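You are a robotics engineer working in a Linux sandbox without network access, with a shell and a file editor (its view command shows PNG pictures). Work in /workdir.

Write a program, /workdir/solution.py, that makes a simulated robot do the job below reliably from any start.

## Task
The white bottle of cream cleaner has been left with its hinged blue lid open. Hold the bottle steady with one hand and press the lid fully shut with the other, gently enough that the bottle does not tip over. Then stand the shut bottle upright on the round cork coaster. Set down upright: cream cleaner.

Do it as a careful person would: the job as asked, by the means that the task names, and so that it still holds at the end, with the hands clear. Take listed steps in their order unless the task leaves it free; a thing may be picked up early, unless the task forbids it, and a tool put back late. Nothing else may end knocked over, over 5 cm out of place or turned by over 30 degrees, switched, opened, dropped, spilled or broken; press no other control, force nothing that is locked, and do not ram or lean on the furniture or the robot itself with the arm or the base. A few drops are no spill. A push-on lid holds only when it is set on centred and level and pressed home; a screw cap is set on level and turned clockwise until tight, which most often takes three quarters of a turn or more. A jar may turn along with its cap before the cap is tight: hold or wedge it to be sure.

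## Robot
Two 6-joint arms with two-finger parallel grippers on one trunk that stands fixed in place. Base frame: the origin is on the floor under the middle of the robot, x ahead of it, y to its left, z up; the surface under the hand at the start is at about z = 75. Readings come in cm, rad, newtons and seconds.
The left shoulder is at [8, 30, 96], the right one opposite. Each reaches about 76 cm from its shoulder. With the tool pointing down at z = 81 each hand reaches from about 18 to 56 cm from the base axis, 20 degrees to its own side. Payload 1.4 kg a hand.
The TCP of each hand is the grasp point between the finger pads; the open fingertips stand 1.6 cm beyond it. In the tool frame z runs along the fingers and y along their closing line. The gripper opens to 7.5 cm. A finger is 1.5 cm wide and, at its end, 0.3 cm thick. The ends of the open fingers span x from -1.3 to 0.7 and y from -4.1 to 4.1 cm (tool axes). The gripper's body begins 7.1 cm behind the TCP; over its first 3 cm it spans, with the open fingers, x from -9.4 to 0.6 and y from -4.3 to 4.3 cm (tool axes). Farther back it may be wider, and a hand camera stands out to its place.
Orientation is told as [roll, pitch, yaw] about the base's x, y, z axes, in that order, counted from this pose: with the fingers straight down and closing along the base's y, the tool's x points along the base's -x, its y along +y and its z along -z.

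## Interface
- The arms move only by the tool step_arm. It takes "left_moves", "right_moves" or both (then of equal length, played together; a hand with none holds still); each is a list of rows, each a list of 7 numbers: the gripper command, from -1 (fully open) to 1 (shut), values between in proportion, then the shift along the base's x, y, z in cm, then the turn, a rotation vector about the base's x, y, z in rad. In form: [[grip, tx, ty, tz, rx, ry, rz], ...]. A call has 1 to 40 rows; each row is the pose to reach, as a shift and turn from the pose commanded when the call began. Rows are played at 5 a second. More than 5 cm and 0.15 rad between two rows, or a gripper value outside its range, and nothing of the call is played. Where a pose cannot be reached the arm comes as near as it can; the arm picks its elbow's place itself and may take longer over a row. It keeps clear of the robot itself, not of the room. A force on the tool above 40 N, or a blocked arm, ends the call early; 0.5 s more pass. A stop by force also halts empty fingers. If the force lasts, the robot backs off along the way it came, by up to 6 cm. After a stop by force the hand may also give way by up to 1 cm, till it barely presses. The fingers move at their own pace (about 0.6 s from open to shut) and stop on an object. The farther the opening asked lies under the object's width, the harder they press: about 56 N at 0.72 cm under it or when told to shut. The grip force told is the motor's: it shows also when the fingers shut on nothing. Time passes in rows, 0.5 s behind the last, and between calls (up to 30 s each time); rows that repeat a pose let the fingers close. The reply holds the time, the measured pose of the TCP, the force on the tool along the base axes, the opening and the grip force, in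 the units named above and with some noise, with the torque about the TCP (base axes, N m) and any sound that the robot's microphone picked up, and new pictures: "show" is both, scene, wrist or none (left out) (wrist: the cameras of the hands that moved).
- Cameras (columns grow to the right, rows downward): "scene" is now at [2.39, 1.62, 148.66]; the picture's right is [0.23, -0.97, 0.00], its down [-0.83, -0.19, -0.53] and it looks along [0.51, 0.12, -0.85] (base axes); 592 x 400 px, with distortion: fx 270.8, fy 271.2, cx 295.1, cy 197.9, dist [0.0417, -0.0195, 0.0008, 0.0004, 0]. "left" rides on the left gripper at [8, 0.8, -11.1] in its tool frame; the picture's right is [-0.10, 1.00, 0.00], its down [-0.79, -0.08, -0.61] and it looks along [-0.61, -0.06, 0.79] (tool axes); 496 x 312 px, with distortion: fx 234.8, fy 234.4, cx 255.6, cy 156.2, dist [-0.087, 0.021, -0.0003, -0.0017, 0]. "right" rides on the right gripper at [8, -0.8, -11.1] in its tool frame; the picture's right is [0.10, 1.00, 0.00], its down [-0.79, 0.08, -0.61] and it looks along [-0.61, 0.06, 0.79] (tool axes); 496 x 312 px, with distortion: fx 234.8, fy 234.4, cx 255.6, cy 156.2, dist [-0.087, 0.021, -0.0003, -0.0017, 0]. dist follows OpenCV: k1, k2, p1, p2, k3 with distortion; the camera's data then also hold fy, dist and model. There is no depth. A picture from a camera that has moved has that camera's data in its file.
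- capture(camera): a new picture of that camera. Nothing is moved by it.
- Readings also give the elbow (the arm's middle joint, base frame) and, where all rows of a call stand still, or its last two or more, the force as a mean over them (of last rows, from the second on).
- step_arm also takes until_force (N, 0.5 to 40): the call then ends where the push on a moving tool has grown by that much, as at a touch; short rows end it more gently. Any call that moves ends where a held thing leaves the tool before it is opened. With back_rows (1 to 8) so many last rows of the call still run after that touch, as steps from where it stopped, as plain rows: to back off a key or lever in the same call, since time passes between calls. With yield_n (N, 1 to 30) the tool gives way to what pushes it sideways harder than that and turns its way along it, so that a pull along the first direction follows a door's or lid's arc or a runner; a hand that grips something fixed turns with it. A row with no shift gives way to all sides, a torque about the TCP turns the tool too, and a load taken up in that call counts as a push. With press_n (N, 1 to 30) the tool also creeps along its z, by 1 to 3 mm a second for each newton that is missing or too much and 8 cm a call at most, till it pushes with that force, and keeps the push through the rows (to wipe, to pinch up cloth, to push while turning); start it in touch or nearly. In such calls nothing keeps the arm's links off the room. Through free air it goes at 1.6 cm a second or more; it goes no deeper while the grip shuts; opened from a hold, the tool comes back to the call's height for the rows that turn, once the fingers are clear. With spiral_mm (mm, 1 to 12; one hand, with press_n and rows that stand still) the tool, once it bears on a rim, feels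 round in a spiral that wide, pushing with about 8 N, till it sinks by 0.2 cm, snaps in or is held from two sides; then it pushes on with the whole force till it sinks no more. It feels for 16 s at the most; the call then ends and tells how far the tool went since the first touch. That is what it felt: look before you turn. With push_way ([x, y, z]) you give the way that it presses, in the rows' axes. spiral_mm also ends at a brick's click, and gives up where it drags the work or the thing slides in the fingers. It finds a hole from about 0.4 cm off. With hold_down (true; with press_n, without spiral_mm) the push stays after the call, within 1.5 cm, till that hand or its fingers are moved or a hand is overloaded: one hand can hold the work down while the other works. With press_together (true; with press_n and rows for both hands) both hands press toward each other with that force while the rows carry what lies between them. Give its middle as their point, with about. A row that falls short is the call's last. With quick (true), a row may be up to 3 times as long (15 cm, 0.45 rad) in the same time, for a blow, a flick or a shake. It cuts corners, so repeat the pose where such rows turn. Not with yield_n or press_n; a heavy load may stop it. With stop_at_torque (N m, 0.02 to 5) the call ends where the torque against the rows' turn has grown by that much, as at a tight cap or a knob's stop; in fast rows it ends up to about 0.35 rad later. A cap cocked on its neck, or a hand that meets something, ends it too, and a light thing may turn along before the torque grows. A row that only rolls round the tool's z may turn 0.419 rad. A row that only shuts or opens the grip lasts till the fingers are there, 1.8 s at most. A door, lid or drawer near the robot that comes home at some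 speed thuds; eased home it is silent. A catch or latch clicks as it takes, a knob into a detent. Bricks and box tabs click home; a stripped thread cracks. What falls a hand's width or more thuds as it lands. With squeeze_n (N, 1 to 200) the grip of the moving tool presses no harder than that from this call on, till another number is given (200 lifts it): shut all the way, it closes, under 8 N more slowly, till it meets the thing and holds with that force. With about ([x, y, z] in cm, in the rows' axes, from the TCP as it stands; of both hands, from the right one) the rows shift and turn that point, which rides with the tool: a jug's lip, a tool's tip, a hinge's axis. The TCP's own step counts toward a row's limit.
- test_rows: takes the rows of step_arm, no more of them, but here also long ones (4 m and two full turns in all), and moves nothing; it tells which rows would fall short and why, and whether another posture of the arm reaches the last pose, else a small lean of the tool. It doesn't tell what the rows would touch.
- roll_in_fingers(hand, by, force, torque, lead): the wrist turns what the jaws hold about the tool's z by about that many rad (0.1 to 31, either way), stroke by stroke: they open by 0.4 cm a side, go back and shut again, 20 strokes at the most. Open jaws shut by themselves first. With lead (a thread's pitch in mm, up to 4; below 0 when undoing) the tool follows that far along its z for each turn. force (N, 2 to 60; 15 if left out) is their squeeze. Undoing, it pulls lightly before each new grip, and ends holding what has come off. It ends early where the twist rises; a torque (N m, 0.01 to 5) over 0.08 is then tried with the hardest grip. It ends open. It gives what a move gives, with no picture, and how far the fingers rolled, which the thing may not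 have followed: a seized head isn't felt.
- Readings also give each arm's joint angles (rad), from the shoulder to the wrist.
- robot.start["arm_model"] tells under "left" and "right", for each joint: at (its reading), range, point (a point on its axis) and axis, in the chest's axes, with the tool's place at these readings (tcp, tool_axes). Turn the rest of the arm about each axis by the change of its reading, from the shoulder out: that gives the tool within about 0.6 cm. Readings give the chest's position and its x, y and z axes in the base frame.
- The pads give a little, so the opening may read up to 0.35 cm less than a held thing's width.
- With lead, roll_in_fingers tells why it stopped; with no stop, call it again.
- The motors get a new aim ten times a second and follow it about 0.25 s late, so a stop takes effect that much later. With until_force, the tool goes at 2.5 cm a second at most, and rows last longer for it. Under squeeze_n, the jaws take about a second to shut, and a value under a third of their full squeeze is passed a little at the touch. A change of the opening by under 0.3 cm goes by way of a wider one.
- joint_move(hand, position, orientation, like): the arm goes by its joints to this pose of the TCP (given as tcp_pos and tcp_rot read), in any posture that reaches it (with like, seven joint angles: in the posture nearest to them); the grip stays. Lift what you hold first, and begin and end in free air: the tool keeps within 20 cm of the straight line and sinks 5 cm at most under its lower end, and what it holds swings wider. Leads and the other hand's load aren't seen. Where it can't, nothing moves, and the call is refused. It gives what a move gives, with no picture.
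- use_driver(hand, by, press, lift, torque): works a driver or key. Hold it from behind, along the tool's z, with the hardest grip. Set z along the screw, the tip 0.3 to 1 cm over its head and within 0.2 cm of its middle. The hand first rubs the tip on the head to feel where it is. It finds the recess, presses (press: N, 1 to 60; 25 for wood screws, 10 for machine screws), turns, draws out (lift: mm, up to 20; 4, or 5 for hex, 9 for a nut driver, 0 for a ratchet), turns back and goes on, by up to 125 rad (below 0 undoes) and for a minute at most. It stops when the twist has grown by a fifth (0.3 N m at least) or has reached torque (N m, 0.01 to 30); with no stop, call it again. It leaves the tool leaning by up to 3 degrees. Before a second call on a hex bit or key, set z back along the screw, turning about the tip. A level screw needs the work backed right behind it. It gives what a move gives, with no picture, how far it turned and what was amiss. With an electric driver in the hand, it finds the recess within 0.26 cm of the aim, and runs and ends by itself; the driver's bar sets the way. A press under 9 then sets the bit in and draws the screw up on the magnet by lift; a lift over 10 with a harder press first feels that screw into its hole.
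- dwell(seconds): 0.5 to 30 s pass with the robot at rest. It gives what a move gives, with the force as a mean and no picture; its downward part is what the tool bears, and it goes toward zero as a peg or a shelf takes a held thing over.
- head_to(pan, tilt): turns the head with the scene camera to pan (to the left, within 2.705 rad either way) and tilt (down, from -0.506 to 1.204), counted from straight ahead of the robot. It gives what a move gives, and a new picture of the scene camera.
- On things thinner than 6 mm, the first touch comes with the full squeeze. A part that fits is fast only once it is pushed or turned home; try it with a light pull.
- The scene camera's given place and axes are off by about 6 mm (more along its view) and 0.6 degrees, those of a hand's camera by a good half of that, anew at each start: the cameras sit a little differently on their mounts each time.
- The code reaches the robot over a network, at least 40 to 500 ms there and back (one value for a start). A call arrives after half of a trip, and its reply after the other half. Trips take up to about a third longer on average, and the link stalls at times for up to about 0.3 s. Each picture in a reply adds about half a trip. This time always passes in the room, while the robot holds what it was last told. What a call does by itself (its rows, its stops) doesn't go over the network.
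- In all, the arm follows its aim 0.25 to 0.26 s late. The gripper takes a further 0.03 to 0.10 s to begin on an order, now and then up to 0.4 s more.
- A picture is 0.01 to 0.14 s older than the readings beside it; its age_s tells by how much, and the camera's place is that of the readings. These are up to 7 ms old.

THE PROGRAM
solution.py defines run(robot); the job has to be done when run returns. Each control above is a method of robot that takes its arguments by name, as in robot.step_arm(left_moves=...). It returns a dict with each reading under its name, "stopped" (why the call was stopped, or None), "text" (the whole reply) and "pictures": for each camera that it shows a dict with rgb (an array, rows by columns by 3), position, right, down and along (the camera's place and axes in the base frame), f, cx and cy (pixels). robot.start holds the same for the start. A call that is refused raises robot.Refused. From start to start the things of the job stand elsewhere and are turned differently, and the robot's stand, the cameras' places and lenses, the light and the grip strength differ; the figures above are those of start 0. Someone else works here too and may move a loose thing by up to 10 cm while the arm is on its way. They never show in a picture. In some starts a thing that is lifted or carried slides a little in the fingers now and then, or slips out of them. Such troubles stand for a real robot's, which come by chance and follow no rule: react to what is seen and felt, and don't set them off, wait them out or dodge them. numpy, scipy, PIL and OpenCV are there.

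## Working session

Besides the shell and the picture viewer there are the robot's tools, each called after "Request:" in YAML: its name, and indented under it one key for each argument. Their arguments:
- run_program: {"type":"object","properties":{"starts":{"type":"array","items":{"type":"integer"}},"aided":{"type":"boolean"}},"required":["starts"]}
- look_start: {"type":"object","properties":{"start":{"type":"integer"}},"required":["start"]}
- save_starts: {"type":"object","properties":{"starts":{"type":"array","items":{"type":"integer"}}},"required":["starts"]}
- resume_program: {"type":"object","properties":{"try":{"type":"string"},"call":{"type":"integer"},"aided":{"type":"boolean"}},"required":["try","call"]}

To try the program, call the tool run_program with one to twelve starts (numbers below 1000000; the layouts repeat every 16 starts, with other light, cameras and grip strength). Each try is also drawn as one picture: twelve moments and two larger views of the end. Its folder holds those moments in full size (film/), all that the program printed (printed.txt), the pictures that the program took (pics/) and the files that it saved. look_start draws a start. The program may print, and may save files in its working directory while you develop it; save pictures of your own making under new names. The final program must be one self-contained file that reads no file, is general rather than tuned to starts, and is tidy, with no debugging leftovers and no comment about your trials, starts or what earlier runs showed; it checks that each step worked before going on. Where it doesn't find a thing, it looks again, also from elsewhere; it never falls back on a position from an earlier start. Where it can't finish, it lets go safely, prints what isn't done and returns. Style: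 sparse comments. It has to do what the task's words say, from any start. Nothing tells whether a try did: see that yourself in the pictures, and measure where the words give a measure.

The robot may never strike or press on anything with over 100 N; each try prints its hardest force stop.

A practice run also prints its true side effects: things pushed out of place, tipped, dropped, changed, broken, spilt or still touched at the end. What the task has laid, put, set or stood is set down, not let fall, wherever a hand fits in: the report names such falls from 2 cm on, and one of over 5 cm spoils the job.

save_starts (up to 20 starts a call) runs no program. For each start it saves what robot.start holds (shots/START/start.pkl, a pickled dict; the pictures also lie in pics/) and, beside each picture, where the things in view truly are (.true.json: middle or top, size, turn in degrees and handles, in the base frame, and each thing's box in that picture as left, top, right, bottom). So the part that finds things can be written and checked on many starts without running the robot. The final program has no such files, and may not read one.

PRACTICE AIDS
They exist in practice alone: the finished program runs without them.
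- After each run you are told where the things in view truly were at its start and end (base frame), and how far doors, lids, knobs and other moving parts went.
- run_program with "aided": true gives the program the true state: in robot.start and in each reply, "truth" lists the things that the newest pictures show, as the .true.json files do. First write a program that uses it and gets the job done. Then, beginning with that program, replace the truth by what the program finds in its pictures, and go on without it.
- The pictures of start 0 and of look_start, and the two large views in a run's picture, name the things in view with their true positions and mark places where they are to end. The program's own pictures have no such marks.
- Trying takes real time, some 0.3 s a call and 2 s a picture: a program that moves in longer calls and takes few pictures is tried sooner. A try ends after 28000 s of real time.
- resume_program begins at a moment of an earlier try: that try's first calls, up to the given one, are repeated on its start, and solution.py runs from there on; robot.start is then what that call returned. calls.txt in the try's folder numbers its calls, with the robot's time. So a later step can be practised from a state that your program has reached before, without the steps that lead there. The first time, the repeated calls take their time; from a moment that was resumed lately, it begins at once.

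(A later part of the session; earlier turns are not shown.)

```bash
cd /workdir && cat dev/p3_job.py; cat dev/logwrap.py; cat dev/build.sh
```

```text
# ---------------------------------------------------------------- the job

OPEN, SHUT = -1.0, 1.0
FAST, SLOW = 13.0, 5.5
LID_SHUT = deg(5)
GRIP = 1 - 2 * 4.1 / 7.5  # firm on the body, yet too wide to catch the cap should the bottle slip
WEIGHT = 6.6  # of the full bottle, N
CARRY_HEIGHT = 2.5
LEG = 4.0
MOST_SAG = 8.3  # an arm that rests much farther under its command counts as blocked
BESIDE_COASTER = COASTER_RADIUS + 5
PRESS_AT = -0.7  # the bottle's y at which the lid is pressed
# Ways to the bottle's narrow side, as stations of: distance before its axis, height, dip of the fingers.
HOLD = (0.0, 12.0, deg(15))
APPROACHES = [[(15, 19, deg(28)), (8, 15.5, deg(20)), HOLD],
              [(11, 21, deg(33)), (7, 17, deg(24)), HOLD],
              [(8, 24, deg(40)), (6, 19.5, deg(28)), HOLD]]


def station(bottle, end, back, height, dip):
    """A hand's pose before one narrow side of the bottle; `end` is +1 for fingers along its x."""
    return bottle.point([-end * back, 0, height]), bottle.R @ tool_axes(0.0 if end > 0 else np.pi, dip)


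def upright(foot, yaw, lid=0.0):
    return Bottle(np.array(foot, float), turn(yaw * UP), lid)


def lid_sweep(lid):
    """The fingertip's way in the bottle's frame: from behind the open lid over to its top."""
    def about_hinge(angle, radius):
        return HINGE + radius * np.array([0, -np.cos(angle), np.sin(angle)])
    arc = [about_hinge(angle, 2.9) for angle in np.arange(lid + deg(25), deg(55), -deg(15))]
    return [about_hinge(min(lid + deg(55), deg(175)), 4.2), *arc, np.array([0, PRESS_AT, LID[1] + 1.3])]


class Job:
    def __init__(self, robot):
        self.robot, self.state = robot, robot.start
        self.hands = [Hand(self, "left"), Hand(self, "right")]
        self.coaster = None
        self.lid_done = False
        self.holder = None  # the hand at the bottle, with the end it came from and its way out
        self.end, self.way = 1, APPROACHES[0]
        self.seen = None  # the bottle in the frame of the holder's readings
        self.in_hand = None  # the bottle in the holder's tool frame, while it is gripped
        self.scene_shift = np.zeros(3)  # from the scene camera's frame to the holder's
        self.presser_way = []
        self.most_sag = MOST_SAG

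    def other(self, hand):
        return self.hands[hand is self.hands[0]]

    # ---- looking

    def scene(self, at=None):
        """A picture of the scene camera, which first turns to `at` if that is given."""
        if at is None:
            return View(self.robot.capture(camera="scene")["pictures"]["scene"], on_hand=False)
        sight = at - np.array(self.robot.start["pictures"]["scene"]["position"])
        tilt = min(np.arctan2(-sight[2], norm(sight[:2])), 1.2)
        self.state = self.robot.head_to(pan=bearing(at), tilt=float(tilt))
        return View(self.state["pictures"]["scene"], on_hand=False)

    def survey(self):
        """Find bottle and coaster in one picture, from other angles and with the arms aside if need be."""
        for aside in (0, 10):
            if aside:
                for hand in self.hands:
                    hand.move([(hand.home[0] + aside * np.array([-0.6, hand.outward, 0.5]), hand.home[1])], FAST)
            for x, y in ((48, 4), (60, 25), (60, -25)):
                view = self.scene(np.array([x, y, TABLE + 5]))
                bottle, coaster = find_bottle(view), find_coaster(view)
                if bottle and coaster is None:
                    coaster = find_coaster(view, bottle.foot, 10)
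                dbg("survey", show(bottle), coaster)
                if bottle and coaster is not None:
                    self.coaster = coaster
                    return bottle
        raise Failed("the coaster isn't to be seen" if bottle else "no standing bottle is to be seen")

    # ---- taking hold

    def plan_hold(self, bottle):
        """The hand, the bottle's end and the way there that leave the most room."""
        plans = []
        for hand, end, way in itertools.product(self.hands, (1, -1), APPROACHES):
            poses = [station(bottle, end, *s) for s in way]
            other = self.other(hand).balls
            room = min(hand.arm.room(spaced([hand.pose, poses[0]], 6), np.r_[other, bottle_balls(bottle)]) + 1,
                       hand.arm.room(spaced(poses, 5), other))
            if room < 0.5:
                continue
            if not self.lid_done:
                room = min(room, self.plan_press(self.other(hand), bottle, hand.arm.balls(poses[-1]))[0])
            delivers = self.plan_carry(hand, poses[-1], bottle, end, self.coaster)[0] > 0.5
            inward = -hand.outward * poses[-1][1][1, 2]
            merit = min(room, 4) + 2 * delivers + 0.5 * inward - 0.7 * APPROACHES.index(way)
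            plans.append((merit if room > 0.5 else -np.inf, hand, end, way))
        merit, *plan = max(plans, key=lambda p: p[0], default=(-np.inf,))
        if merit == -np.inf:
            raise Failed("no hand can get at the bottle")
        dbg("plan", plan[0].side, plan[1], APPROACHES.index(plan[2]), merit)
        return plan

    def first_sight(self, view, bottle):
        """The bottle in a hand's picture; from its narrow side, the hinge's side and the lid's angle show best."""
        fits = []
        for flip, lid in itertools.product((0, np.pi), [0.0] if self.lid_done else deg([0, 40, 80, 120])):
            fits.append(track_bottle(view, upright(bottle.foot + 0.5 * UP, bottle.yaw + flip, lid), 40, Doubt()))
        return best_fit(fits)

    def take_hold(self, bottle):
        hand, end, self.way = self.plan_hold(bottle)
        hand.move([station(bottle, end, *self.way[0])], FAST)
        seen = self.first_sight(hand.look(), bottle)
        dbg("first", show(seen))
        if seen is None:
            raise Failed("the bottle isn't where it was")
        self.holder, self.seen = hand, seen
        self.end = end if seen.R[:, 0] @ bottle.R[:, 0] > 0 else -end
        for stop in self.way[1:]:
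            for _ in range(3):
                hand.move([station(self.seen, self.end, *stop)], SLOW)
                seen = track_bottle(hand.look(), self.seen, 14, Doubt(deg(1.5), deg(2), 0.4, deg(5)))
                if seen is None:
                    raise Failed("the bottle isn't where it was")
                self.seen = seen
                (pos, R), (aim, aim_R) = hand.pose, station(seen, self.end, *stop)
                miss, skew = seen.R.T @ (pos - aim), norm(rotvec(R @ aim_R.T))
                dbg("at", stop[0], show(seen), "miss", miss, np.degrees(skew))
                slack = 1 if stop is HOLD else 2.5
                if (np.abs(miss) < slack * np.array([0.6, 0.25, 0.9])).all() and skew < slack * deg(1.8):
                    break
        if abs(miss[1]) > 0.7 or norm(miss) > 1.5:
            raise Failed("the hand can't be centred on the bottle")
        self.stood, self.floor = (self.seen, hand.pose), self.seen.foot[2]
        self.scene_shift = self.seen.point(HOLD[1] * UP) - bottle.point(HOLD[1] * UP)
        hand.set_grip(GRIP, rows=7, squeeze_n=35)
        self.width = hand.read("gripper_width")
        if not 4.3 < self.width < 5.1:
            raise Failed("the fingers have missed the bottle")
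        self.note_grip(self.seen)
        self.check_grip()

    def note_grip(self, seen):
        pos, R = self.holder.pose
        self.seen, self.in_hand = seen, replace(seen, foot=R.T @ (seen.foot - pos), R=R.T @ seen.R)

    def held(self):
        """Where the holder's readings put the gripped bottle."""
        pos, R = self.holder.pose
        return replace(self.in_hand, foot=pos + R @ self.in_hand.foot, R=R @ self.in_hand.R)

    def check_grip(self, rise=0.0):
        """Make sure that the bottle is still gripped, and see how it sits; without its weight, the hand rises."""
        dbg("width", self.holder.read("gripper_width"), self.holder.read("finger_force"), "rise", rise)
        if abs(self.holder.read("gripper_width") - self.width) > 0.17 or rise > 2.5:
            self.in_hand = None
            raise Failed("the bottle has slipped")
        seen = track_bottle(self.holder.look(), self.held(), 24, Doubt(deg(2), deg(2), 1.0, deg(1)))
        dbg("grip", show(seen), seen and seen.R.T @ (self.holder.pose[0] - seen.foot))
        self.note_grip(seen or self.held())

    # ---- shutting the lid

    @staticmethod
    def fingertip_at(point, R):
        return point - R @ FINGERTIP, R

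    def press_stations(self, bottle, R):
        """Where the pressing hand looks at the lid from, and its way from there to behind the lid."""
        start = lid_sweep(bottle.lid)[0]
        before = -7 * level(bearing(R[:, 2]))
        return [self.fingertip_at(point, R) for point in (
            bottle.point(25 * UP) + before, bottle.point(28 * UP) + 0.6 * before, bottle.point([0, start[1], 28]), bottle.point(start))]

    def plan_press(self, hand, bottle, holder_balls):
        """The pressing hand's orientation that keeps it best clear of the holder, and the room it has."""
        plans = []
        for heading, dip in itertools.product(deg(np.arange(-10, 121, 10)) * -hand.outward, deg([48, 38, 28])):
            R = tool_axes(heading, dip)
            poses = self.press_stations(bottle, R) + [self.fingertip_at(bottle.point([0, PRESS_AT, LID[1]]), R)]
            # The holder's first balls past the wrist are its fingers, which lie under the lid anyway.
            room = hand.arm.room(poses, holder_balls) + 1
            if room > 0:
                room = min(room, hand.arm.room(spaced([hand.pose, poses[0]], 8), np.r_[holder_balls, bottle_balls(bottle)]) + 1)
            hinge_ahead = bottle.R[:, 1] @ level(heading)
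            plans.append((min(room, 3.5) + 1.5 * dip - 0.6 * abs(hinge_ahead) - 0.5 * max(hinge_ahead, 0), room, R))
        return max(plans, key=lambda p: p[0])[1:]

    def shut_lid(self, bottle):
        hand = self.other(self.holder)
        # The holder saw the lid edge-on, and the bottle's turn is best known from its readings.
        lid = upright(bottle.foot + 0.5 * UP, self.seen.yaw, self.seen.lid)
        room, R = self.plan_press(hand, lid, self.holder.balls)
        dbg("press plan", room, np.degrees(bearing(R[:, 2])), np.degrees(np.arcsin(-R[2, 2])))

        def see(expected, reach, doubt):
            seen = track_bottle(hand.look(), expected, reach, doubt)
            dbg("lid", show(seen), seen and seen.R.T @ (hand.pose[0] + hand.pose[1] @ FINGERTIP - seen.foot))
            return seen

        self.presser_way = [hand.pose]
        hand.move(self.press_stations(lid, R)[:1], FAST)
        self.presser_way.append(hand.pose)
        lid = see(lid, 40, Doubt(lid=deg(4)))
        if lid is None:
            raise Failed("the lid isn't to be seen from the pressing hand")
        hand.grip = SHUT
        near = Doubt(deg(1.5), deg(1.5), 0.4, deg(4))
        for _ in range(3):
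            self.check_grip()
            stations = self.press_stations(lid, R)
            self.presser_way[2:] = stations[1:2]
            hand.move(stations[1:], SLOW)
            lid = see(lid, 14, near) or lid
            sweep = [self.fingertip_at(lid.point(point), R) for point in lid_sweep(lid.lid)]
            hand.move(sweep, 3.0)
            lid = see(replace(lid, lid=min(lid.lid, deg(25))), 10, replace(near, lid=deg(15))) or lid
            clicked = self.press(hand, lid, R)
            hand.move([self.fingertip_at(lid.point([0, PRESS_AT, 24]), R), stations[0]], SLOW)
            view = hand.look()
            fits = [track_bottle(view, replace(lid, lid=angle), 14, replace(near, lid=deg(15))) for angle in deg([0, 20, 50, 80])]
            seen = best_fit(fits)
            dbg("after", clicked, show(seen))
            lid = seen or lid
            self.lid_done = lid.lid < (2.5 if clicked else 1) * LID_SHUT if seen else clicked
            if self.lid_done:
                break
        self.presser_way[1:] = []
        self.clear_presser()
        if not self.lid_done:
            raise Failed("the lid doesn't stay shut")
        self.in_hand.lid = 0.0

    def press(self, hand, lid, R):
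        """Press straight down in short steps till the catch has clicked and the lid bears the finger."""
        hand.move([self.fingertip_at(lid.point([0, PRESS_AT, LID[1] + 0.9]), R)], 2.0, touching=True)
        clicked, trailing = False, hand.pose[0][2] - hand.aim[0][2]
        for _ in range(12):
            clicked |= "click" in str(self.state.get("heard"))
            lag = hand.pose[0][2] - hand.aim[0][2] - trailing
            dbg("press", lid.R.T @ (hand.pose[0] + hand.pose[1] @ FINGERTIP - lid.foot), lag, hand.read("ft_force"), self.state.get("heard"))
            if lag > (0.6 if clicked else 2.0):
                break
            hand.play([(hand.aim[0] - depth * UP, hand.aim[1]) for depth in (0.2, 0.4)])
        return clicked

    def clear_presser(self):
        if self.presser_way:
            way, self.presser_way = self.presser_way[::-1], []
            self.other(self.holder).grip = OPEN
            self.other(self.holder).move(way, FAST)

    # ---- carrying

    @staticmethod
    def carrying(pose, bottle, foot, swing):
        """The holder's pose that puts the bottle's foot at `foot`, turned by `swing` about the vertical."""
        S = turn(swing * UP)
        return foot + S @ (pose[0] - bottle.foot), S @ pose[1]

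    def plan_carry(self, hand, pose, bottle, end, goal):
        """Room and turn of the best carry to `goal`: within reach, and not hiding the coaster."""
        eye = np.array(self.robot.start["pictures"]["scene"]["position"])
        other, plans = self.other(hand).balls, []
        foot = np.r_[goal[:2], bottle.foot[2] + COASTER_HEIGHT]
        sight = np.c_[np.linspace(foot - 3 * level(bearing(foot)), eye, 25), np.full(25, 2.0)]
        for swing in deg(np.arange(-100, 101, 10)):
            last = self.carrying(pose, bottle, foot, swing)
            out = station(upright(foot, bottle.yaw + swing), end, *APPROACHES[0][1])
            room = hand.arm.room([last, out, hand.arm.bent(last, (WEIGHT + 2) * hand.arm.sag(last))], other)
            if room > 0:
                room = min(room, hand.arm.room(spaced([pose, last], 8), other) + 1)
            clear = gap_between(hand.arm.balls(last), sight)
            plans.append((2 * min(room, 3) + 0.6 * min(clear, 2) - abs(swing), room, swing))
        return max(plans)[1:]

    def plumb(self, pose):
        """The true vertical as the holder's readings have it at `pose`: they err in the arm's pitch and the wrist's roll."""
        bottle, first = self.stood
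        then, now = (np.cross(self.holder.arm.fold(*p).axes[[3, 5]], UP) for p in (first, pose))
        errors = np.linalg.solve(then @ then.T + 0.03 * np.eye(2), then @ bottle.R[:, 2])
        return unit(bottle.R[:, 2] + errors @ (now - then))

    def righted(self, foot, swing=0.0):
        """The holder's pose that has the bottle upright with its foot at `foot`."""
        held = self.held()
        pos, R = self.carrying(self.holder.pose, held, foot, swing)
        S = turn(np.cross(R @ self.in_hand.R[:, 2], self.plumb((pos, R))))
        return foot + S @ (pos - foot), S @ R

    def clearance(self):
        """Height of the held bottle's lowest edge over the table."""
        held = self.held()
        return held.foot[2] - self.floor - BODY[0, 1] * norm(held.R[:, 2] - self.plumb(self.holder.pose))

    def sight_coaster(self):
        """The coaster's place in the holder's frame, from a picture that also shows the held bottle."""
        held = self.held()
        foot = held.foot - self.scene_shift
        on_coaster = apart(foot, self.coaster) < COASTER_RADIUS + 2
        foot[2] = TABLE + (self.clearance() - 0.5 if self.holder.load else on_coaster * COASTER_HEIGHT)
        view = self.scene((foot + self.coaster) / 2 + 8 * UP)
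        bottle = track_bottle(view, upright(foot, held.yaw), 14, Doubt(deg(2), deg(4), 0.2, deg(1)))
        if bottle and bottle.score > 20:
            self.scene_shift = held.foot - bottle.foot
        for search in ((self.coaster,), (), (self.coaster, 11)):
            coaster = find_coaster(view, *search)
            if coaster is not None:
                self.coaster = coaster
                break
        dbg("sight", show(bottle), coaster, "expected", foot)
        return np.r_[(self.coaster + self.scene_shift)[:2], self.floor + COASTER_HEIGHT]

    def way_to(self, goal):
        """The holder's poses, a leg apart, from over where the bottle is to over `goal`."""
        hand, held = self.holder, self.held()
        distance = apart(goal, held.foot)
        room, swing = self.plan_carry(hand, hand.pose, held, self.end, goal) if distance > 3 else (1, 0.0)
        dbg("carry plan", room, np.degrees(swing), distance)
        if room < 0.3:
            raise Failed(f"the coaster is out of the {hand.side} hand's reach")
        shares = np.linspace(0, 1, 2 + int(max(distance / LEG, abs(swing) / deg(25))))
        feet = held.foot + np.outer(shares, goal - held.foot)
        feet[:, 2] = self.floor + CARRY_HEIGHT
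        return [self.righted(foot, share * swing) for foot, share in zip(feet, shares)]

    def can_pause(self, pose):
        """Whether the loaded arm may rest here; friction adds to its sag, and so does what its readings miss."""
        arm = self.holder.arm
        return 1.3 * norm(arm.bent(pose, WEIGHT * arm.sag(pose))[0] - pose[0]) + self.floor - TABLE < self.most_sag

    def carry(self, way, stand_at=None):
        """Take the bottle along `way`; it ends in the air, or standing at the height `stand_at`."""
        hand, load = self.holder, self.holder.load or WEIGHT
        way = way if hand.load else [hand.pose, *way]
        loads = [load] * len(way)
        if stand_at is not None:
            way += 2 * [(way[-1][0] + (stand_at - self.floor - CARRY_HEIGHT) * UP, way[-1][1])]
            loads += [load, 0.0]
        try:
            hand.move(way, 4.0, loads, touching=stand_at is not None)
        except Failed as stop:
            if "blocked" not in str(stop):
                self.in_hand = None
                raise
            # The command was reset to the pose in the air, and the bottle has sunk back onto the table.
            hand.aim, self.most_sag = way[-1], -np.inf
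            dbg("Trouble: blocked")
        rise = hand.pose[0][2] - way[-1][0][2]
        if not hand.load or rise > 2.5:
            hand.relax()
        self.check_grip(rise)
        dbg("clearance", self.clearance())

    def deliver(self):
        """Carry the bottle low and in short legs, till it is seen standing in the coaster's middle."""
        hand, tolerance, goal = self.holder, 0.6, None
        self.check_grip()
        for _ in range(30):
            if not hand.load or apart(goal, self.held().foot) < 2:
                goal = self.sight_coaster()
            miss = apart(goal, self.held().foot)
            dbg("miss", miss, float(hand.load))
            if not hand.load and miss < tolerance:
                return
            slid = -self.in_hand.foot @ self.in_hand.R[:, 2] > HOLD[1] + 2.3
            if slid and not hand.load and miss > BESIDE_COASTER - 1:
                raise Failed("the bottle has slid too far in the fingers")
            way = self.way_to(goal)
            first = int(hand.load > 0 and self.clearance() > COASTER_HEIGHT + 1.1)
            pauses = [k for k in range(first, min(len(way), 3)) if self.can_pause(way[k])]
            step = miss / (len(way) - 1)
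            stop = int(min(2.3 * LEG, miss - BESIDE_COASTER) / (step + 1e-3))
            if pauses and not slid and not (hand.load and miss < 2):
                self.carry(way[first:pauses[0] + 1])
            elif stop > 0:
                self.carry(way[first:stop + 1], stand_at=self.floor)
            else:
                self.carry(way[first:], stand_at=goal[2])
                tolerance += 0.2
        raise Failed("the bottle doesn't come to stand in the coaster's middle")

    # ---- letting go

    def plumbed(self, bottle, foot):
        return replace(bottle, foot=foot, R=turn(np.cross(bottle.R[:, 2], self.plumb(self.holder.pose))) @ bottle.R)

    def find_slipped(self):
        """The bottle with its top between the fingers, and its foot anywhere on the way from where it last was."""
        (pos, R), view, fits = self.holder.pose, self.holder.look(), []
        plumb = self.plumb((pos, R))
        under = pos - (pos[2] - self.floor) * plumb
        for foot in np.linspace(np.r_[self.seen.foot[:2], self.floor], under, 2 + int(1.2 * apart(self.seen.foot, under))):
            z = unit(pos - foot)
            y = unit(np.cross(z, self.end * R[:, 2]))
            guess = Bottle(foot + BODY[0, 2] * norm(z - plumb) * UP, np.column_stack([np.cross(y, z), y, z]), 0.0)
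            fits.append(track_bottle(view, guess, 40, Doubt(deg(5), deg(4), 1.0, deg(1))))
        return best_fit(fits), self.plumbed(guess, under)

    def right_slipped(self):
        """A bottle that has slipped may lean on the fingers: bring its top back over its foot."""
        hand = self.holder
        for _ in range(4):
            seen, assumed = self.find_slipped()
            dbg("slipped", show(seen), np.degrees(self.plumb(hand.pose)[:2]))
            self.seen = self.plumbed(seen, np.r_[seen.foot[:2], self.floor]) if seen else assumed
            if not seen or norm(seen.R[:, 2] - self.seen.R[:, 2]) < deg(3.5):
                return
            pos, R = hand.pose
            hand.move([(self.seen.point(seen.R.T @ (pos - seen.foot)), R)], 2.5)

    def let_go(self):
        hand = self.holder
        if self.in_hand and hand.load:
            self.carry(self.way_to(self.stood[0].foot), stand_at=self.floor)
        if self.in_hand:
            self.seen, self.in_hand = self.plumbed(self.held(), self.held().foot), None
        else:
            hand.relax()
            self.right_slipped()
        hand.set_grip(OPEN, rows=8)
        self.seen = track_bottle(hand.look(), self.seen, 40, Doubt(deg(3), deg(3), 0.7, deg(1))) or self.seen
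        dbg("released", show(self.seen), np.degrees(self.plumb(hand.pose)[:2]))

    def withdraw(self):
        """From wherever the job stands: set the bottle down, let go of it and take both hands home."""
        hand = self.holder
        if hand:
            self.clear_presser()
            if hand.grip != OPEN:
                self.let_go()
            back, _, height = self.seen.R.T @ (hand.pose[0] - self.seen.foot) * [-self.end, 1, 1]
            way = [station(self.seen, self.end, b, max(h, height), dip) for b, h, dip in self.way[::-1] if b > back + 2]
            if way:
                hand.move(way, SLOW)
            self.holder = None
        for hand in self.hands:
            if travel(hand.pose, hand.home) > 3:
                hand.move([(np.r_[hand.pose[0][:2], max(hand.pose[0][2], hand.home[0][2] - 3)], hand.pose[1]), hand.home], FAST)

    def attempt(self):
        """One round of the job; True when there was nothing left to do."""
        bottle = self.survey()
        if self.lid_done and apart(bottle.foot, self.coaster) < 1.8:
            return True
        self.take_hold(bottle)
        if not self.lid_done:
            self.shut_lid(bottle)
        self.deliver()
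        return False


def run(robot):
    job = Job(robot)
    for _ in range(7):
        try:
            job.withdraw()
            if job.attempt():
                print("Done: the lid is shut and the bottle stands on the coaster.")
                return
        except (Failed, robot.Refused) as trouble:
            print("Trouble:", trouble)
    job.withdraw()


# ---- development only
import pickle as _pickle, time as _time
_LOG = []
class _Spy:
    def __init__(self, robot):
        self._robot, self.start, self.Refused = robot, robot.start, robot.Refused
        _LOG.append(("start", {}, robot.start))
    def __getattr__(self, name):
        f = getattr(self._robot, name)
        def call(**kw):
            r = f(**kw)
            _LOG.append((name, kw, r))
            return r
        return call
def dbg(*a):
    with open("dbg.txt", "a") as f:
        print("#%d" % (len(_LOG) - 1), *[np.round(x, 2) if isinstance(x, (np.ndarray, float)) else x for x in a], file=f)
_run = run
def run(robot):
    try:
        _run(_Spy(robot))
    finally:
        _pickle.dump(_LOG, open("log.pkl", "wb"))
def show(b):
    return None if not b else "foot %s yaw %.1f up %s lid %.1f m %.2f s %.0f" % (b.foot.round(2), np.degrees(b.yaw), np.degrees(b.R[:2, 2]).round(1), np.degrees(b.lid), b.match, b.score)
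np.set_printoptions(suppress=True)
_print = print
def print(*a, **k):
    _print(*a, **k)
    if "file" not in k:
        dbg(*a)
cd /workdir; cat dev/p0_head.py dev/p1_vision.py dev/p2_arm.py dev/p3_job.py dev/logwrap.py > solution.py; python3 -m py_compile solution.py
```

```bash
cd /workdir && python dev/sumup.py 021; python dev/sumup.py 020; ls runs | tail -20; cat dev/sumup.py; cat dev/lib.py
```

```text
021_start1 | L1 h11.6 h11.6 lid:T0.6 h11.6 s14/noC m13.1_ <<#31 Trouble: the bottle has slipped>> lean[-0.2  5.7] | L1 h11.6 h11.6 s9/noC m13.7_ h11.6 m14.1^ h11.6 m10.2^ h11.6 s37 m1.1_ h11.6 s43 m0.2_ Done:
021_start17 | L1 h11.3 h11.3 lid:T2.5 h11.3 s9/noC m13.3_ h11.3 m13.4^ h11.3 sNone/noC m10.2_ h11.4 sNone m0.2_ Done:
021_start20 | R0 h11.8 h11.8 lid:T-1.7 h11.8 s69 m18.2_ h11.8 m18.7^ h11.8 m18.5^ h11.7 m14.7^ h11.8 m11.0^ h11.8 m7.3^ h11.8 m3.8^ h11.7 s54 m0.3^ h11.7 s57 m0.5_ Done:
021_start23 | R1 h11.7 h11.7 lid:T-0.1 h11.7 s22 m15.4_ h11.7 m15.4^ h11.7 m11.6^ h11.8 m7.9^ h11.7 m3.7^ h11.7 s54 m0.8^ h11.7 s50 m0.2_ Done:
021_start24 | R0 h12.1 h12.1 lid:T1.4 h12.1 s71 m20.2_ <<#31 Trouble: the right arm was stopped in row 5 (right hand): the held thing left the tool; the comm>> | R0 h11.7 h11.6 s73 m20.0_ h11.7 m19.9^ h11.6 m16.0^ h11.6 m12.8^ h11.6 m9.6^ h11.7 m6.4^ h11.7 s50 m0.8_ Done:
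021_start25 | R0 h12.6 h12.6 lid:T1.4 h12.6 sNone m16.8_ h13.1 sNone m9.9_ h13.2 s58 m1.2_ h13.2 s54 m0.1_ Done:
021_start26 | R0 h11.7 h11.7 lid:T-0.3 h11.7 s72 m21.1_ h11.7 m21.1^ h11.7 m17.7^ h11.6 m14.3^ h11.7 m10.6^ h11.7 m7.1^ h11.7 m3.5^ h11.7 s51 m1.1_ h11.6 s46 m0.4_ Done:
021_start31 | R1 h12.3 h12.3 lid:T-0.1 h12.3 s29 m30.5_ h12.3 m30.3^ h12.3 m26.6^ h12.4 s28 m19.5_ h12.4 s42 m11.4_ h12.7 s52 m0.5_ Done:
020_start6 | R0 h11.8 h11.8 lid:T-1.3 h11.8 s44 m15.0_ h11.7 s51 m11.1_ h11.8 s53 m1.0_ h11.7 s49 m0.2_ Done:
020_start9 | R0 h12.4 h12.4 lid:T0.8 h12.4 sNone m16.6_ h12.4 sNone m12.8_ h12.5 s39 m1.5_ h12.5 s38 m0.1_ Done:
020_start12 | R0 h12.8 h12.8 lid:T-2.5 h12.8 s33 m17.0_ h12.8 s34 m10.0_ h12.8 sNone m0.3_ Done:
020_start14 | L0 h12.3 h12.3 lid:T0.7 h12.3 sNone/noC m26.0_ <<#29 Trouble: the left arm was stopped in row 17 (left hand): the held thing left the tool; the comma>> lean[4.3 7.7] lean[1.8 1. ] | L0 h12.2 h12.2 sNone/noC m25.9_ h12.2 s20/noC m18.5_ h12.2 s38/noC m10.9_ h12.2 s45 m0.4_ Done:
019_start11
019_start13
019_start14
019_start15
019_start4
019_start5
019_start8
019_start9
020_start12
020_start14
020_start6
020_start9
021_start1
021_start17
021_start20
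021_start23
021_start24
021_start25
021_start26
021_start31
import sys,glob,re,pickle,numpy as np
for d in sorted(glob.glob('runs/%s_*'%sys.argv[1]),key=lambda d:int(d.split('start')[1])):
    t=open(d+'/dbg.txt').read().split('\n');out=[]
    for l in t:
        w=l.split()
        if len(w)<2: continue
        if w[1]=='plan': out.append('| %s%s'%(w[2][0].upper(),w[4]))
        elif w[1]=='after': out.append('lid:'+w[2][0]+(re.search(r'lid (\S+)',l)[1] if 'lid' in l else 'None'))
        elif w[1]=='miss': out.append('m%.1f%s'%(float(w[2]),'^' if float(w[3]) else '_'))
        elif w[1]=='slipped': out.append('lean'+(re.search(r'up (\[.*?\])',l)[1] if 'up' in l else 'None'))
        elif w[1]=='grip': out.append('h%.1f'%float(l.replace(']','').split()[-1]) if 'foot' in l else 'hNone')
        elif w[1]=='sight': out.append('s'+(re.search(r' s (\S+)',l)[1] if ' s ' in l else 'None')+('' if 'None expected' not in l else '/noC'))
        elif w[1]=='Trouble:': out.append('<<'+l[:100]+'>>')
        elif w[1] in('Done:','Not'): out.append(w[1])
    print(d[5:],*out)
import sys,glob,json,pickle,time
from PIL import Image,ImageDraw
exec(open('/workdir/dev/p0_head.py').read()+open('/workdir/dev/p1_vision.py').read())
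def overlay(view,b,scale=3,half=(70,100),gain=1.4,text='',centre=None):
    im=cv2.resize(np.clip(view.rgb*gain,0,255).astype('u1'),None,fx=scale,fy=scale,interpolation=cv2.INTER_CUBIC)
    c=view.size/2
    if b is not None:
        p,u,n,k=outline(view,b)
        for q,kk in zip(u,k): cv2.circle(im,tuple(int(round((x+.5)*scale-.5)) for x in q),1,((255,0,0),(0,255,0),(255,255,0),(255,0,255))[kk],-1)
        c=view.project(b.point([0,0,17 if view.on_hand else 12]))
        if view.on_hand: c[1]=np.clip(c[1],half[1],view.size[1]-half[1])
    if centre is not None: c=np.array(centre)
    im=Image.fromarray(im).crop(tuple((np.r_[c-half,c+half]*scale).astype(int)))
    if view.on_hand: im=im.rotate(180)
    ImageDraw.Draw(im).text((2,2),text,fill=(255,255,0))
    return im
def tile(ims,cols,out='/workdir/pics/s.png'):
    w=max(i.width for i in ims);h=max(i.height for i in ims)
    W=Image.new('RGB',(cols*w,-(-len(ims)//cols)*h))
    for j,i in enumerate(ims):W.paste(i,(j%cols*w,j//cols*h))
    W.save(out)
def show(b):
    return None if b is None else "foot %s yaw %.1f up %s lid %.1f m %.2f s %.0f" % (b.foot.round(2), np.degrees(b.yaw), np.degrees(b.R[:2, 2]).round(1), np.degrees(b.lid), b.match, b.score)
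```

```bash
cd /workdir && cat runs/021_start1/dbg.txt | cut -c1-190; ls runs/021_start1
```

```text
#1 left move err [-0.17  0.07  0.  ] [0.08 0.31 0.08] load 0.0 0.5 lead 0.08 None
#2 right move err [-0.02  0.07  0.2 ] [-0.16  0.14 -0.05] load 0.0 0.48 lead 0.26 None
#3 survey foot [43.53 -6.06 74.89] yaw -179.6 up [0.2 0.2] lid 78.4 m 0.77 s 81 [39.84  5.09 75.6 ]
#3 plan left -1 1 4.32
#4 left move err [ 0.04 -0.14  0.12] [ 0.07 -0.05 -0.13] load 0.0 0.04 lead 0.2 None
#5 first foot [40.9  -9.59 76.48] yaw -178.9 up [-1.6  6.3] lid 80.0 m 0.89 s 65
#6 left move err [-0.06  0.18 -0.21] [ 0.03 -0.01 -0.02] load 0.0 -0.33 lead 0.39 None
#7 at 7 foot [40.39 -9.13 76.3 ] yaw -179.2 up [-1.2  6.4] lid 79.9 m 0.86 s 61 miss [-0.33  0.34 -0.12] 0.49
#8 left move err [ 0.05  0.24 -0.2 ] [ 0.22  0.11 -0.  ] load 0.0 -0.17 lead 0.37 None
#9 at 0.0 foot [40.28 -8.03 76.49] yaw -178.3 up [-1.3  6.2] lid 79.9 m 0.81 s 41 miss [-0.14  0.78 -0.49] 0.94
#10 left move err [ 0.1  -0.17 -0.29] [ 0.34 -0.03  0.08] load 0.0 0.0 lead 0.72 None
#11 at 0.0 foot [40.36 -8.03 76.65] yaw -178.1 up [-1.5  6.2] lid 79.9 m 0.80 s 44 miss [-0.05  0.13 -0.46] 0.39
#12 width 4.54 29.6 rise 0.0
#13 grip foot [40.34 -8.07 76.65] yaw -178.5 up [-1.4  6.8] lid 79.9 m 0.78 s 36 [ 0.02  0.21 11.61]
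#13 press plan 4.05 50.0 48.0
#14 right move err [-0.25  0.03 -0.06] [0.27 0.33 0.  ] load 0.0 -0.01 lead 0.35 None
#15 lid foot [40.9  -7.43 73.27] yaw -179.3 up [4.  3.6] lid 79.2 m 0.56 s 16 [ 4.09  5.58 26.55]
#15 width 4.54 29.4 rise 0.0
#16 grip foot [40.31 -8.09 76.65] yaw -178.8 up [-1.3  6.8] lid 79.9 m 0.78 s 41 [ 0.03  0.19 11.6 ]
#17 right move err [ 0.09  0.03 -0.57] [-0.53  0.44 -0.1 ] load 0.0 0.2 lead 0.48 None
#18 lid foot [41.2  -7.37 73.73] yaw -179.3 up [3.8 2.9] lid 79.5 m 0.48 s 12 [ 0.03  4.65 22.71]
#19 right move err [ 0.12 -0.19  0.3 ] [ 0.15 -0.62  0.25] load 0.0 -0.33 lead 0.54 None
#20 lid foot [41.65 -7.26 73.94] yaw -179.5 up [3.1 2.8] lid 20.3 m 0.59 s 14 [ 0.08 -0.44 22.86]
#21 right move err [0.3  0.04 0.18] [ 0.36 -0.19 -0.25] load 0.0 -0.25 lead 0.27 None
#21 press [-0.29 -0.74 22.6 ] 0.0 [-3.1, -2.5, -1.7] None
#22 press [-0.4  -0.86 22.66] 0.44 [-0.6, -2.3, 1.8] None
#23 press [-0.41 -0.97 22.5 ] 0.67 [0.9, 0.2, 2.3] None
#24 press [-0.48 -1.   22.15] 0.71 [-0.5, -0.5, 2.5] click
#25 right move err [0.05 0.15 0.08] [ 0.36 -0.19 -0.25] load 0.0 -0.51 lead 0.5 None
#26 after True foot [41.2  -7.65 73.18] yaw -179.6 up [4.1 3.9] lid 0.6 m 0.63 s 20
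#27 right move err [ 0.01 -0.06  0.11] [-0.29  0.23 -0.17] load 0.0 0.4 lead 0.25 None
#27 width 4.54 29.9 rise 0.0
#28 grip foot [40.29 -8.05 76.64] yaw -178.6 up [-1.3  6.8] lid -0.0 m 0.65 s 34 [ 0.02  0.22 11.6 ]
#29 sight foot [43.68 -5.89 73.6 ] yaw 179.8 up [ 1.8 -0.3] lid -0.1 m 0.49 s 14 None expected [43.82 -7.35 75.  ]
#29 miss 13.06 0.0
#29 carry plan 3.46 -50.0 13.06
#30 left move err [ 0.83 -0.97  4.12] [-5.71 -3.83  1.52] load 6.6 2.51 lead 0.85 None
#31 left move err [-0.09  0.   -0.1 ] [-0.14  0.1   0.23] load 0.0 0.25 lead 0.82 None
#31 width 4.22 7.0 rise 4.12
#31 Trouble: the bottle has slipped
#32 left move err [0. 0. 0.] [ 0.09 -0.07 -0.  ] load 0.0 -0.15 lead 0.72 None
#33 slipped foot [39.81 -9.58 76.28] yaw -179.6 up [-0.2  5.7] lid -0.0 m 0.41 s 12 [-1.55  6.27]
#35 released foot [39.92 -9.59 76.24] yaw 179.7 up [-0.4  6.3] lid -0.1 m 0.58 s 18 [-1.53  6.28]
#36 left move err [ 0.02  0.02 -1.03] [ 0.74  0.27 -0.56] load 0.0 -0.35 lead 1.64 None
#37 left move err [-0.13  0.16  0.05] [-0.37  0.08  0.09] load 0.0 0.28 lead 0.26 None
#38 survey foot [43.43 -6.78 74.99] yaw 179.7 up [0.  0.2] lid -5.7 m 0.72 s 60 [39.84  5.06 75.6 ]
#38 plan left -1 1 5.3
#39 left move err [-0.09 -0.2   0.16] [ 0.26  0.24 -0.23] load 0.0 0.64 lead 0.24 None
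#40 first foot [ 40.75 -10.21  76.4 ] yaw -179.5 up [-1.1  6.1] lid 0.0 m 0.89 s 47
#41 left move err [ 0.06  0.26 -0.31] [0.03 0.14 0.25] load 0.0 -0.06 lead 0.37 None
#42 at 7 foot [40.18 -9.85 76.34] yaw 180.0 up [-0.6  6.5] lid -1.0 m 0.83 s 45 miss [-0.51  0.23 -0.31] 0.89
#43 left move err [0.01 0.22 0.09] [-0.14 -0.11  0.17] load 0.0 -0.32 lead 0.73 None
#44 at 0.0 foot [40.18 -8.79 76.52] yaw -179.4 up [-1.2  6.2] lid -1.0 m 0.64 s 39 miss [-0.11  0.77 -0.18] 0.69
#45 left move err [ 0.06 -0.06 -0.41] [ 0.79  0.31 -0.05] load 0.0 0.57 lead 0.77 None
#46 at 0.0 foot [40.26 -8.72 76.68] yaw -179.1 up [-1.6  6.2] lid -1.0 m 0.68 s 44 miss [-0.05  0.06 -0.58] 1.12
#47 width 4.54 25.9 rise 0.0
#48 grip foot [40.16 -8.73 76.67] yaw -179.0 up [-1.   6.5] lid -1.0 m 0.66 s 31 [-0.09  0.23 11.59]
#48 width 4.54 25.9 rise 0.0
#49 grip foot [40.17 -8.73 76.68] yaw -179.0 up [-1.1  6.5] lid -1.0 m 0.66 s 31 [-0.1   0.23 11.58]
#50 sight foot [43.66 -6.4  73.59] yaw 177.9 up [ 1.7 -1.3] lid -0.1 m 0.46 s 9 None expected [43.69 -8.04 75.  ]
#50 miss 13.66 0.0
#50 carry plan 2.98 -40.0 13.66
#51 left move err [-0.   -0.4  -0.09] [-0.38 -0.3  -0.42] load 6.6 5.81 lead 5.29 None
#51 width 4.51 24.9 rise -0.09
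#52 grip foot [40.17 -9.18 79.05] yaw -179.4 up [-1.7  6.5] lid -1.0 m 0.66 s 32 [-0.11  0.25 11.63]
#52 clearance 2.35
#52 miss 14.09 5.81
#52 carry plan 4.35 -40.0 14.09
#53 left move err [ 0.01  0.29 -0.09] [0.18 0.73 0.36] load 5.81 7.05 lead 4.74 None
#53 width 4.51 25.3 rise -0.09
#54 grip foot [39.08 -5.49 79.13] yaw 170.4 up [-0.8  5.9] lid -1.0 m 0.66 s 37 [-0.15  0.22 11.59]
#54 clearance 2.42
#54 miss 10.25 7.05
#54 carry plan 4.99 -40.0 10.25
#55 left move err [-0.17 -0.14  0.43] [-0.71 -0.66 -0.7 ] load 0.0 -0.72 lead 1.0 None
#56 left move err [-0.1   0.13 -0.01] [ 0.22 -0.14 -0.14] load 0.0 0.05 lead 0.51 None
#56 width 4.51 25.3 rise 0.43
#57 grip foot [36.25  4.28 77.7 ] yaw 129.8 up [-1.8  4.3] lid -1.0 m 0.66 s 34 [-0.17  0.24 11.6 ]
#57 clearance 0.95
#58 sight foot [38.74  4.99 74.74] yaw 129.9 up [1.2 1.1] lid -0.1 m 0.44 s 37 [39.75  5.42 75.6 ] expected [39.77  4.97 75.6 ]
#58 miss 1.09 0.0
#58 carry plan 1 0.0 1.09
#59 left move err [ 0.01 -0.    0.4 ] [-0.62 -0.43 -0.11] load 0.0 -0.42 lead 0.96 None
#60 left move err [-0.04  0.    0.  ] [-0.08 -0.08 -0.  ] load 0.0 -0.23 lead 0.58 None
#60 width 4.51 25.4 rise 0.4
#61 grip foot [37.35  4.53 77.7 ] yaw 129.8 up [-1.3  4.5] lid -1.0 m 0.66 s 30 [-0.13  0.23 11.59]
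#61 clearance 0.96
#62 sight foot [40.07  5.23 74.67] yaw 128.7 up [1.2 1.4] lid -0.1 m 0.48 s 43 [39.85  5.32 75.6 ] expected [39.84  5.23 75.6 ]
#62 miss 0.23 0.0
#64 released foot [37.32  4.55 77.64] yaw 130.0 up [-2.9  2.9] lid -1.0 m 0.66 s 39 [-0.79  3.76]
#65 left move err [-0.08 -0.2   0.33] [-0.67 -0.42 -0.2 ] load 0.0 -0.37 lead 0.34 None
#66 left move err [ 0.12  0.15 -0.16] [-0.    0.77  0.29] load 0.0 0.49 lead 0.2 None
#67 survey foot [39.76  5.04 74.9 ] yaw 129.3 up [0.1 0.2] lid -3.0 m 0.70 s 89 [39.85  5.16 75.6 ]
#67 Done: the lid is shut and the bottle stands on the coaster.
calls.txt
dbg.txt
film
film.png
log.pkl
pics
printed.txt
solution.py
```

View /workdir/runs/021_start1/film.png

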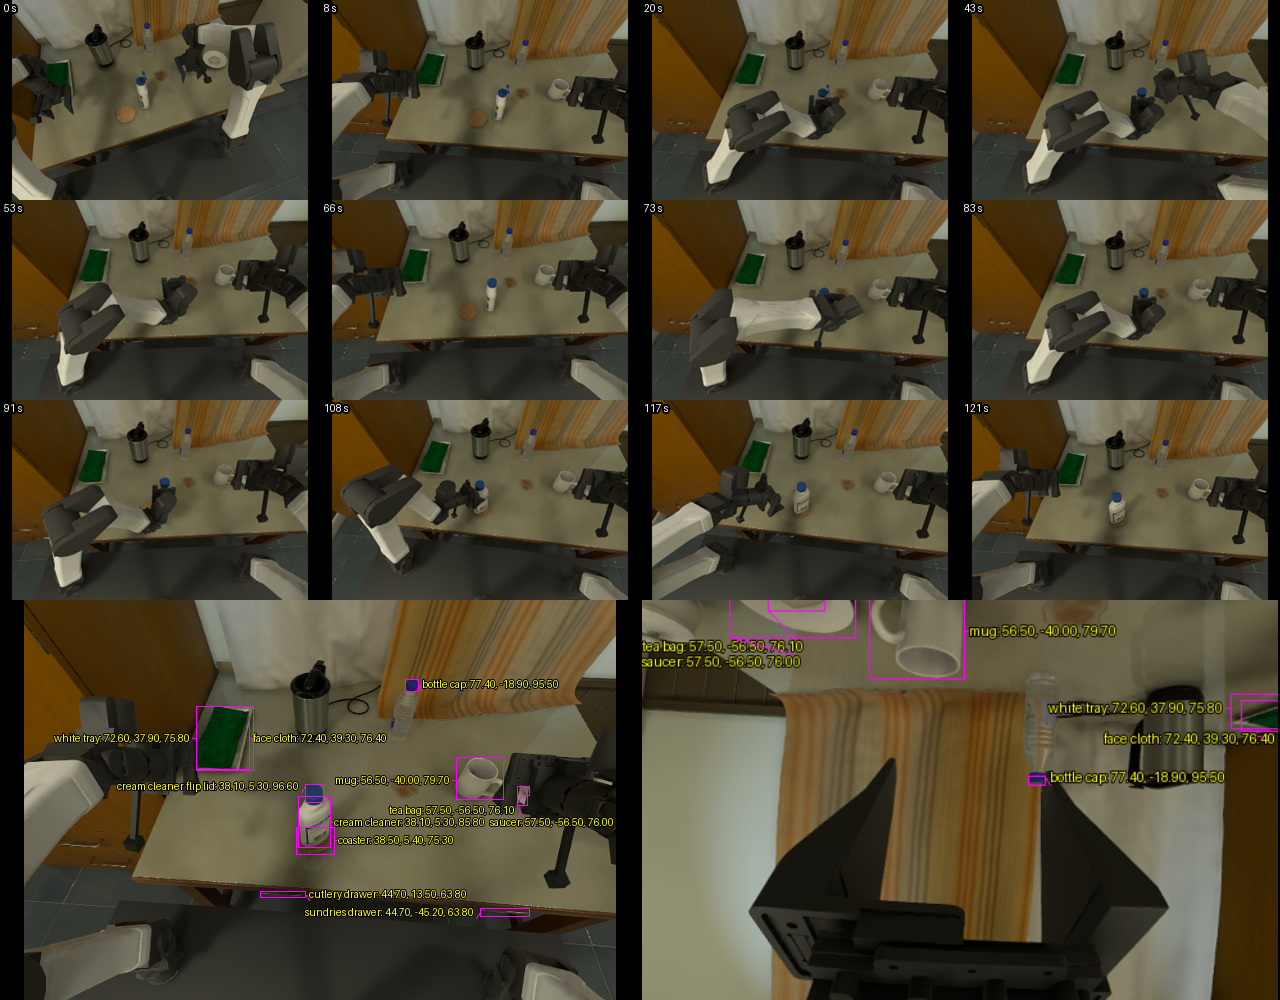

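```bash
cd /workdir && cat dev/t_plan2.py; cat dev/t_scene.py; ls shots | head -50; ls shots/0 shots/0/*; cat shots/0/pics/*scene.true.json | head -60
```

```text
import sys; sys.path.insert(0,'dev')
from t_plan import *
def lead(h,p,load=6.5):
    c=h.arm.bent(p,load*h.arm.sag(p)); return c,norm(c[0]-p[0]),norm(rotvec(c[1]@p[1].T))
for i in range(16):
    th={t['name']:t for t in json.load(open(f'shots/{i}/pics/000_scene.true.json'))['things'] if 'centre' in t}
    job=fresh();c=th['cream cleaner'];b=upright(np.r_[c['centre'][:2],75.5],deg(c['yaw']),0);co=job.coaster=np.array(th['coaster']['centre'])
    b.lid=deg(80);h0,e0,_=job.plan_hold(b)
    print(i,'bottle',c['centre'][:2],'yaw',c['yaw'],'coaster',co[:2],'holder',h0.side,e0)
    for h in job.hands:
      for end in (1,-1):
        out=[]
        for dip,ht in ((50,14.8),(40,14),(30,12.5),(15,12)):
            p=station(b,end,0,ht,deg(dip));cm,l0,r0=lead(h,p)
            pre=station(b,end,8,ht+7,deg(dip))
            room=min(h.arm.room([p,cm,pre],job.other(h).balls),9)
            if room<0.5: continue
            best=None
            for sw in deg(np.arange(-100,101,10)):
                q=job.carrying(p,b,np.r_[co[:2],77.5],sw);cq,l1,r1=lead(h,q)
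                rm=h.arm.room([q,cq],job.other(h).balls)
                if rm>1.5 and (best is None or l1+abs(sw)*.5<best[0]): best=(l1+abs(sw)*.5,l1,r1,np.degrees(sw),rm)
            if best: out.append('%d: room %.1f/%.1f lead %.1f>%.1f sw %.0f'%(dip,room,best[4],l0,best[1],best[3]))
        if out: print('    ',h.side[0],'hd %.0f'%np.degrees(bearing(p[1][:,2])),' | '.join(out[:1]+out[-1:] if len(out)>1 else out))
exec(open('dev/lib.py').read())
E=[]
for i in sorted(int(d.split('/')[1]) for d in glob.glob('shots/*')):
    pic=pickle.load(open(f'shots/{i}/start.pkl','rb'))['pictures']['scene']
    th={t['name']:t for t in json.load(open(f'shots/{i}/pics/000_scene.true.json'))['things'] if 'centre' in t}
    v=View(pic,False);b=find_bottle(v);c=th['cream cleaner'];t=time.time();k=find_coaster(v);t=time.time()-t
    if b is None or k is None: print(i,'NONE',b,k);continue
    eb=(b.foot-c['centre'])[:2];ek=(k-th['coaster']['centre'])[:2]
    # what is found with the coaster painted out
    p2=dict(pic);im=pic['rgb'].copy();l,tp,r,bt=th['coaster']['box'];im[tp-1:bt+2,l-1:r+2]=im[bt+4,l];p2['rgb']=im
    f=find_coaster(View(p2,False))
    if f is not None: print(i,'FALSE coaster',f)
    E.append([*eb,*ek,*(ek-eb),np.degrees(wrap(b.yaw-deg(c['yaw']))),b.match,t])
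E=np.array(E);np.set_printoptions(precision=2,suppress=True,linewidth=150);print(len(E));print(E.min(0));print(E.mean(0));print(E.max(0));print(E.std(0))
0
1
10
11
12
13
14
15
16
17
18
19
2
20
21
22
23
24
25
26
27
28
29
3
30
31
4
44
5
6
60
7
76
8
9
92
shots/0/start.pkl

shots/0:
pics
start.pkl

shots/0/pics:
000_left.json
000_left.png
000_left.true.json
000_right.json
000_right.png
000_right.true.json
000_scene.json
000_scene.png
000_scene.true.json
{"time_s": 0.0, "things": [{"name": "cream cleaner", "centre": [46.9, 0.9, 85.3], "size": [8.0, 4.6, 20.5], "yaw": 167.0, "tilt": 0, "foot_top_z": [75.0, 95.5], "box": [323, 162, 348, 220]}, {"name": "cream cleaner flip lid", "centre": [46.4, -1.1, 97.7], "handles": [[46.6, -0.4, 99.8]], "moves": "turns", "axis": [0.97, -0.22, 0.0], "pivot": [46.5, -1.0, 95.7], "now": 80.0, "shut_open": [0.0, 150.0], "box": [345, 156, 354, 174]}, {"name": "coaster", "top": [42.9, 16.1, 75.6], "size": [8.0, 8.0], "yaw": 68.0}, {"name": "coaster", "centre": [42.9, 16.1, 75.3], "size": [10.0, 10.0, 0.6], "yaw": 68.0, "tilt": 0, "foot_top_z": [75.0, 75.6], "box": [265, 196, 298, 225]}, {"name": "mug", "centre": [56.5, -30.0, 79.7], "size": [11.6, 7.8, 9.5], "yaw": -125.0, "tilt": 0, "foot_top_z": [75.0, 84.5], "handles": [[53.4, -34.4, 80.5]], "box": [417, 171, 459, 209]}, {"name": "sundries drawer", "centre": [44.7, -35.2, 63.8], "handles": [[25.5, -35.2, 65.7]], "moves": "slides", "axis": [-1.0, 0.0, 0.0], "now": 0.0, "shut_open": [0.0, 31.0], "box": [422, 310, 467, 323]}, {"name": "cutlery drawer", "centre": [44.7, 23.5, 63.8], "handles": [[25.5, 23.5, 65.7]], "moves": "slides", "axis": [-1.0, 0.0, 0.0], "now": 0.0, "shut_open": [0.0, 31.0], "box": [227, 263, 264, 273]}, {"name": "tea bag", "centre": [57.5, -46.5, 76.1], "corners": [[60.2, -48.5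, 76.1], [58.3, -43.2, 76.1], [54.8, -44.5, 76.1], [56.7, -49.8, 76.1]], "top_z": 76.5}, {"name": "saucer", "centre": [57.5, -46.5, 76.0], "size": [15.0, 14.8, 2.0], "yaw": -90.0, "tilt": 0, "foot_top_z": [75.0, 77.0], "box": [498, 192, 522, 230]}, {"name": "sugar bowl lid", "centre": [57.0, -63.5, 82.6], "size": [7.8, 7.8, 3.6], "yaw": -90.0, "tilt": 0, "foot_top_z": [80.8, 84.4], "handles": [[57.0, -63.5, 84.0]], "box": [555, 201, 580, 224]}, {"name": "sugar bowl", "centre": [57.0, -63.5, 78.2], "size": [8.9, 8.9, 6.5], "yaw": -90.0, "tilt": 0, "foot_top_z": [75.0, 81.5], "box": [541, 202, 570, 233]}, {"name": "white tray", "centre": [72.6, 47.9, 75.8], "size": [13.6, 28.8, 1.7], "yaw": -87.0, "tilt": 0, "foot_top_z": [75.0, 76.7], "box": [189, 103, 247, 154]}, {"name": "face cloth", "centre": [72.4, 49.3, 76.4], "corners": [[85.1, 42.9, 76.5], [85.7, 54.9, 77.3], [60.0, 55.2, 78.3], [59.5, 43.4, 76.3]], "top_z": 78.3, "own_corners": [[58.9, 44.6, 77.3], [59.1, 53.7, 77.3], [85.3, 53.6, 77.0], [85.0, 44.4, 76.7]], "lies_open": 0.36, "box": [186, 121, 235, 153]}, {"name": "kettle lid", "centre": [79.1, 19.7, 92.5], "size": [11.4, 11.9, 5.2], "yaw": -13.0, "tilt": 0, "foot_top_z": [89.9, 95.1], "handles": [[79.1, 19.8, 94.3]], "box": [278, 74, 315, 101]}, {"name": "kettle base", "centre": [78.9, 19.8, 76.1], "size": [10.6, 10.6, 2.2], "yaw": -13.0, "tilt": 0, "foot_top_z": [75.0, 77.1], "box": [285, 133, 308, 139]}, {"name": "steel kettle", "centre": [81.6, 19.2, 85.2], "size": [16.8, 11.3, 17.9], "yaw": -13.0, "tilt": 0, "foot_top_z": [76.3, 94.1], "handles": [[88.7, 17.5, 86.8]], "box": [280, 70, 314, 137]}]}
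```

```bash
cd /workdir && cat dev/t_plan.py; nproc; cat dev/tr.py
```

```text
import sys,pickle,json,time; sys.path.insert(0,'.')
import solution as S
from solution import *
S.dbg=lambda *a:None
class R: pass
r=R();r.start=pickle.load(open('shots/0/start.pkl','rb'))
def setpose(job,hand,pose):
    job.state=dict(job.state);job.state[hand.side+'_tcp_pos']=pose[0];job.state[hand.side+'_tcp_rot']=Rot.from_matrix(pose[1]@DOWN_POSE).as_euler('xyz')
def fresh():
    job=Job(r)
    for h in job.hands:setpose(job,h,h.home)
    return job
if __name__=='__main__':
  L=pickle.load(open('runs/004_start0/log.pkl','rb'));job=Job(r)
  for k in(3,9,21):
    job.state=L[k][2]
    for h in job.hands:
        a=h.arm;q=a.at+a.sense*wrap(a.fold(*h.pose)[0]-a.rest);print((q-np.delete(h.read('joint angles'),2)).round(3),end=' ')
    print()
  for i in range(16):
    th={t['name']:t for t in json.load(open(f'shots/{i}/pics/000_scene.true.json'))['things'] if 'centre' in t}
    job=fresh();c=th['cream cleaner'];b=upright(np.r_[c['centre'][:2],75.5],deg(c['yaw']),deg(80));job.coaster=np.array(th['coaster']['centre']);t=time.time()
    try: h,end,way=job.plan_hold(b)
    except Failed as e: print(i,e);continue
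    t=time.time()-t
    poses=[station(b,end,*s) for s in way];room,R=job.plan_press(job.other(h),b,h.arm.balls(poses[-1]));cr,sw=job.plan_carry(h,poses[-1],b,end,job.coaster);hd=np.degrees(bearing(poses[-1][1][:,2]))
    print(i,h.side,'head %.0f way %d room %.1f | press room %.1f head %.0f dip %.0f hinge %.1f | carry room %.1f final %.0f | t %.1f'%(hd,APPROACHES.index(way),h.arm.room(spaced(poses,5)),room,np.degrees(bearing(R[:,2])),np.degrees(np.arcsin(-R[2,2])),b.R[:,1]@level(bearing(R[:,2])),cr,hd+np.degrees(sw),t))
2
import sys,pickle,glob,numpy as np
d=sys.argv[1];L=pickle.load(open(d+'/log.pkl','rb'));a,b=(int(sys.argv[2]),int(sys.argv[3])) if len(sys.argv)>3 else (0,9999)
last=None
for i,(n,kw,r) in enumerate(L):
    if not isinstance(r,dict) or not a<=i<=b or not r.get('truth') or not r.get('pictures'): continue
    t={t['name']:t for t in r['truth'] if 'centre' in t};c=t.get('cream cleaner',{})
    s=(c.get('centre'),c.get('yaw'),'tilt',c.get('tilt'),c.get('foot_top_z'),'lid',t.get('cream cleaner flip lid',{}).get('now'),t.get('cream cleaner flip lid',{}).get('centre'),'coaster',t.get('coaster',{}).get('centre'))
    if s!=last: print(i,list(r['pictures']),*s)
    last=s
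```

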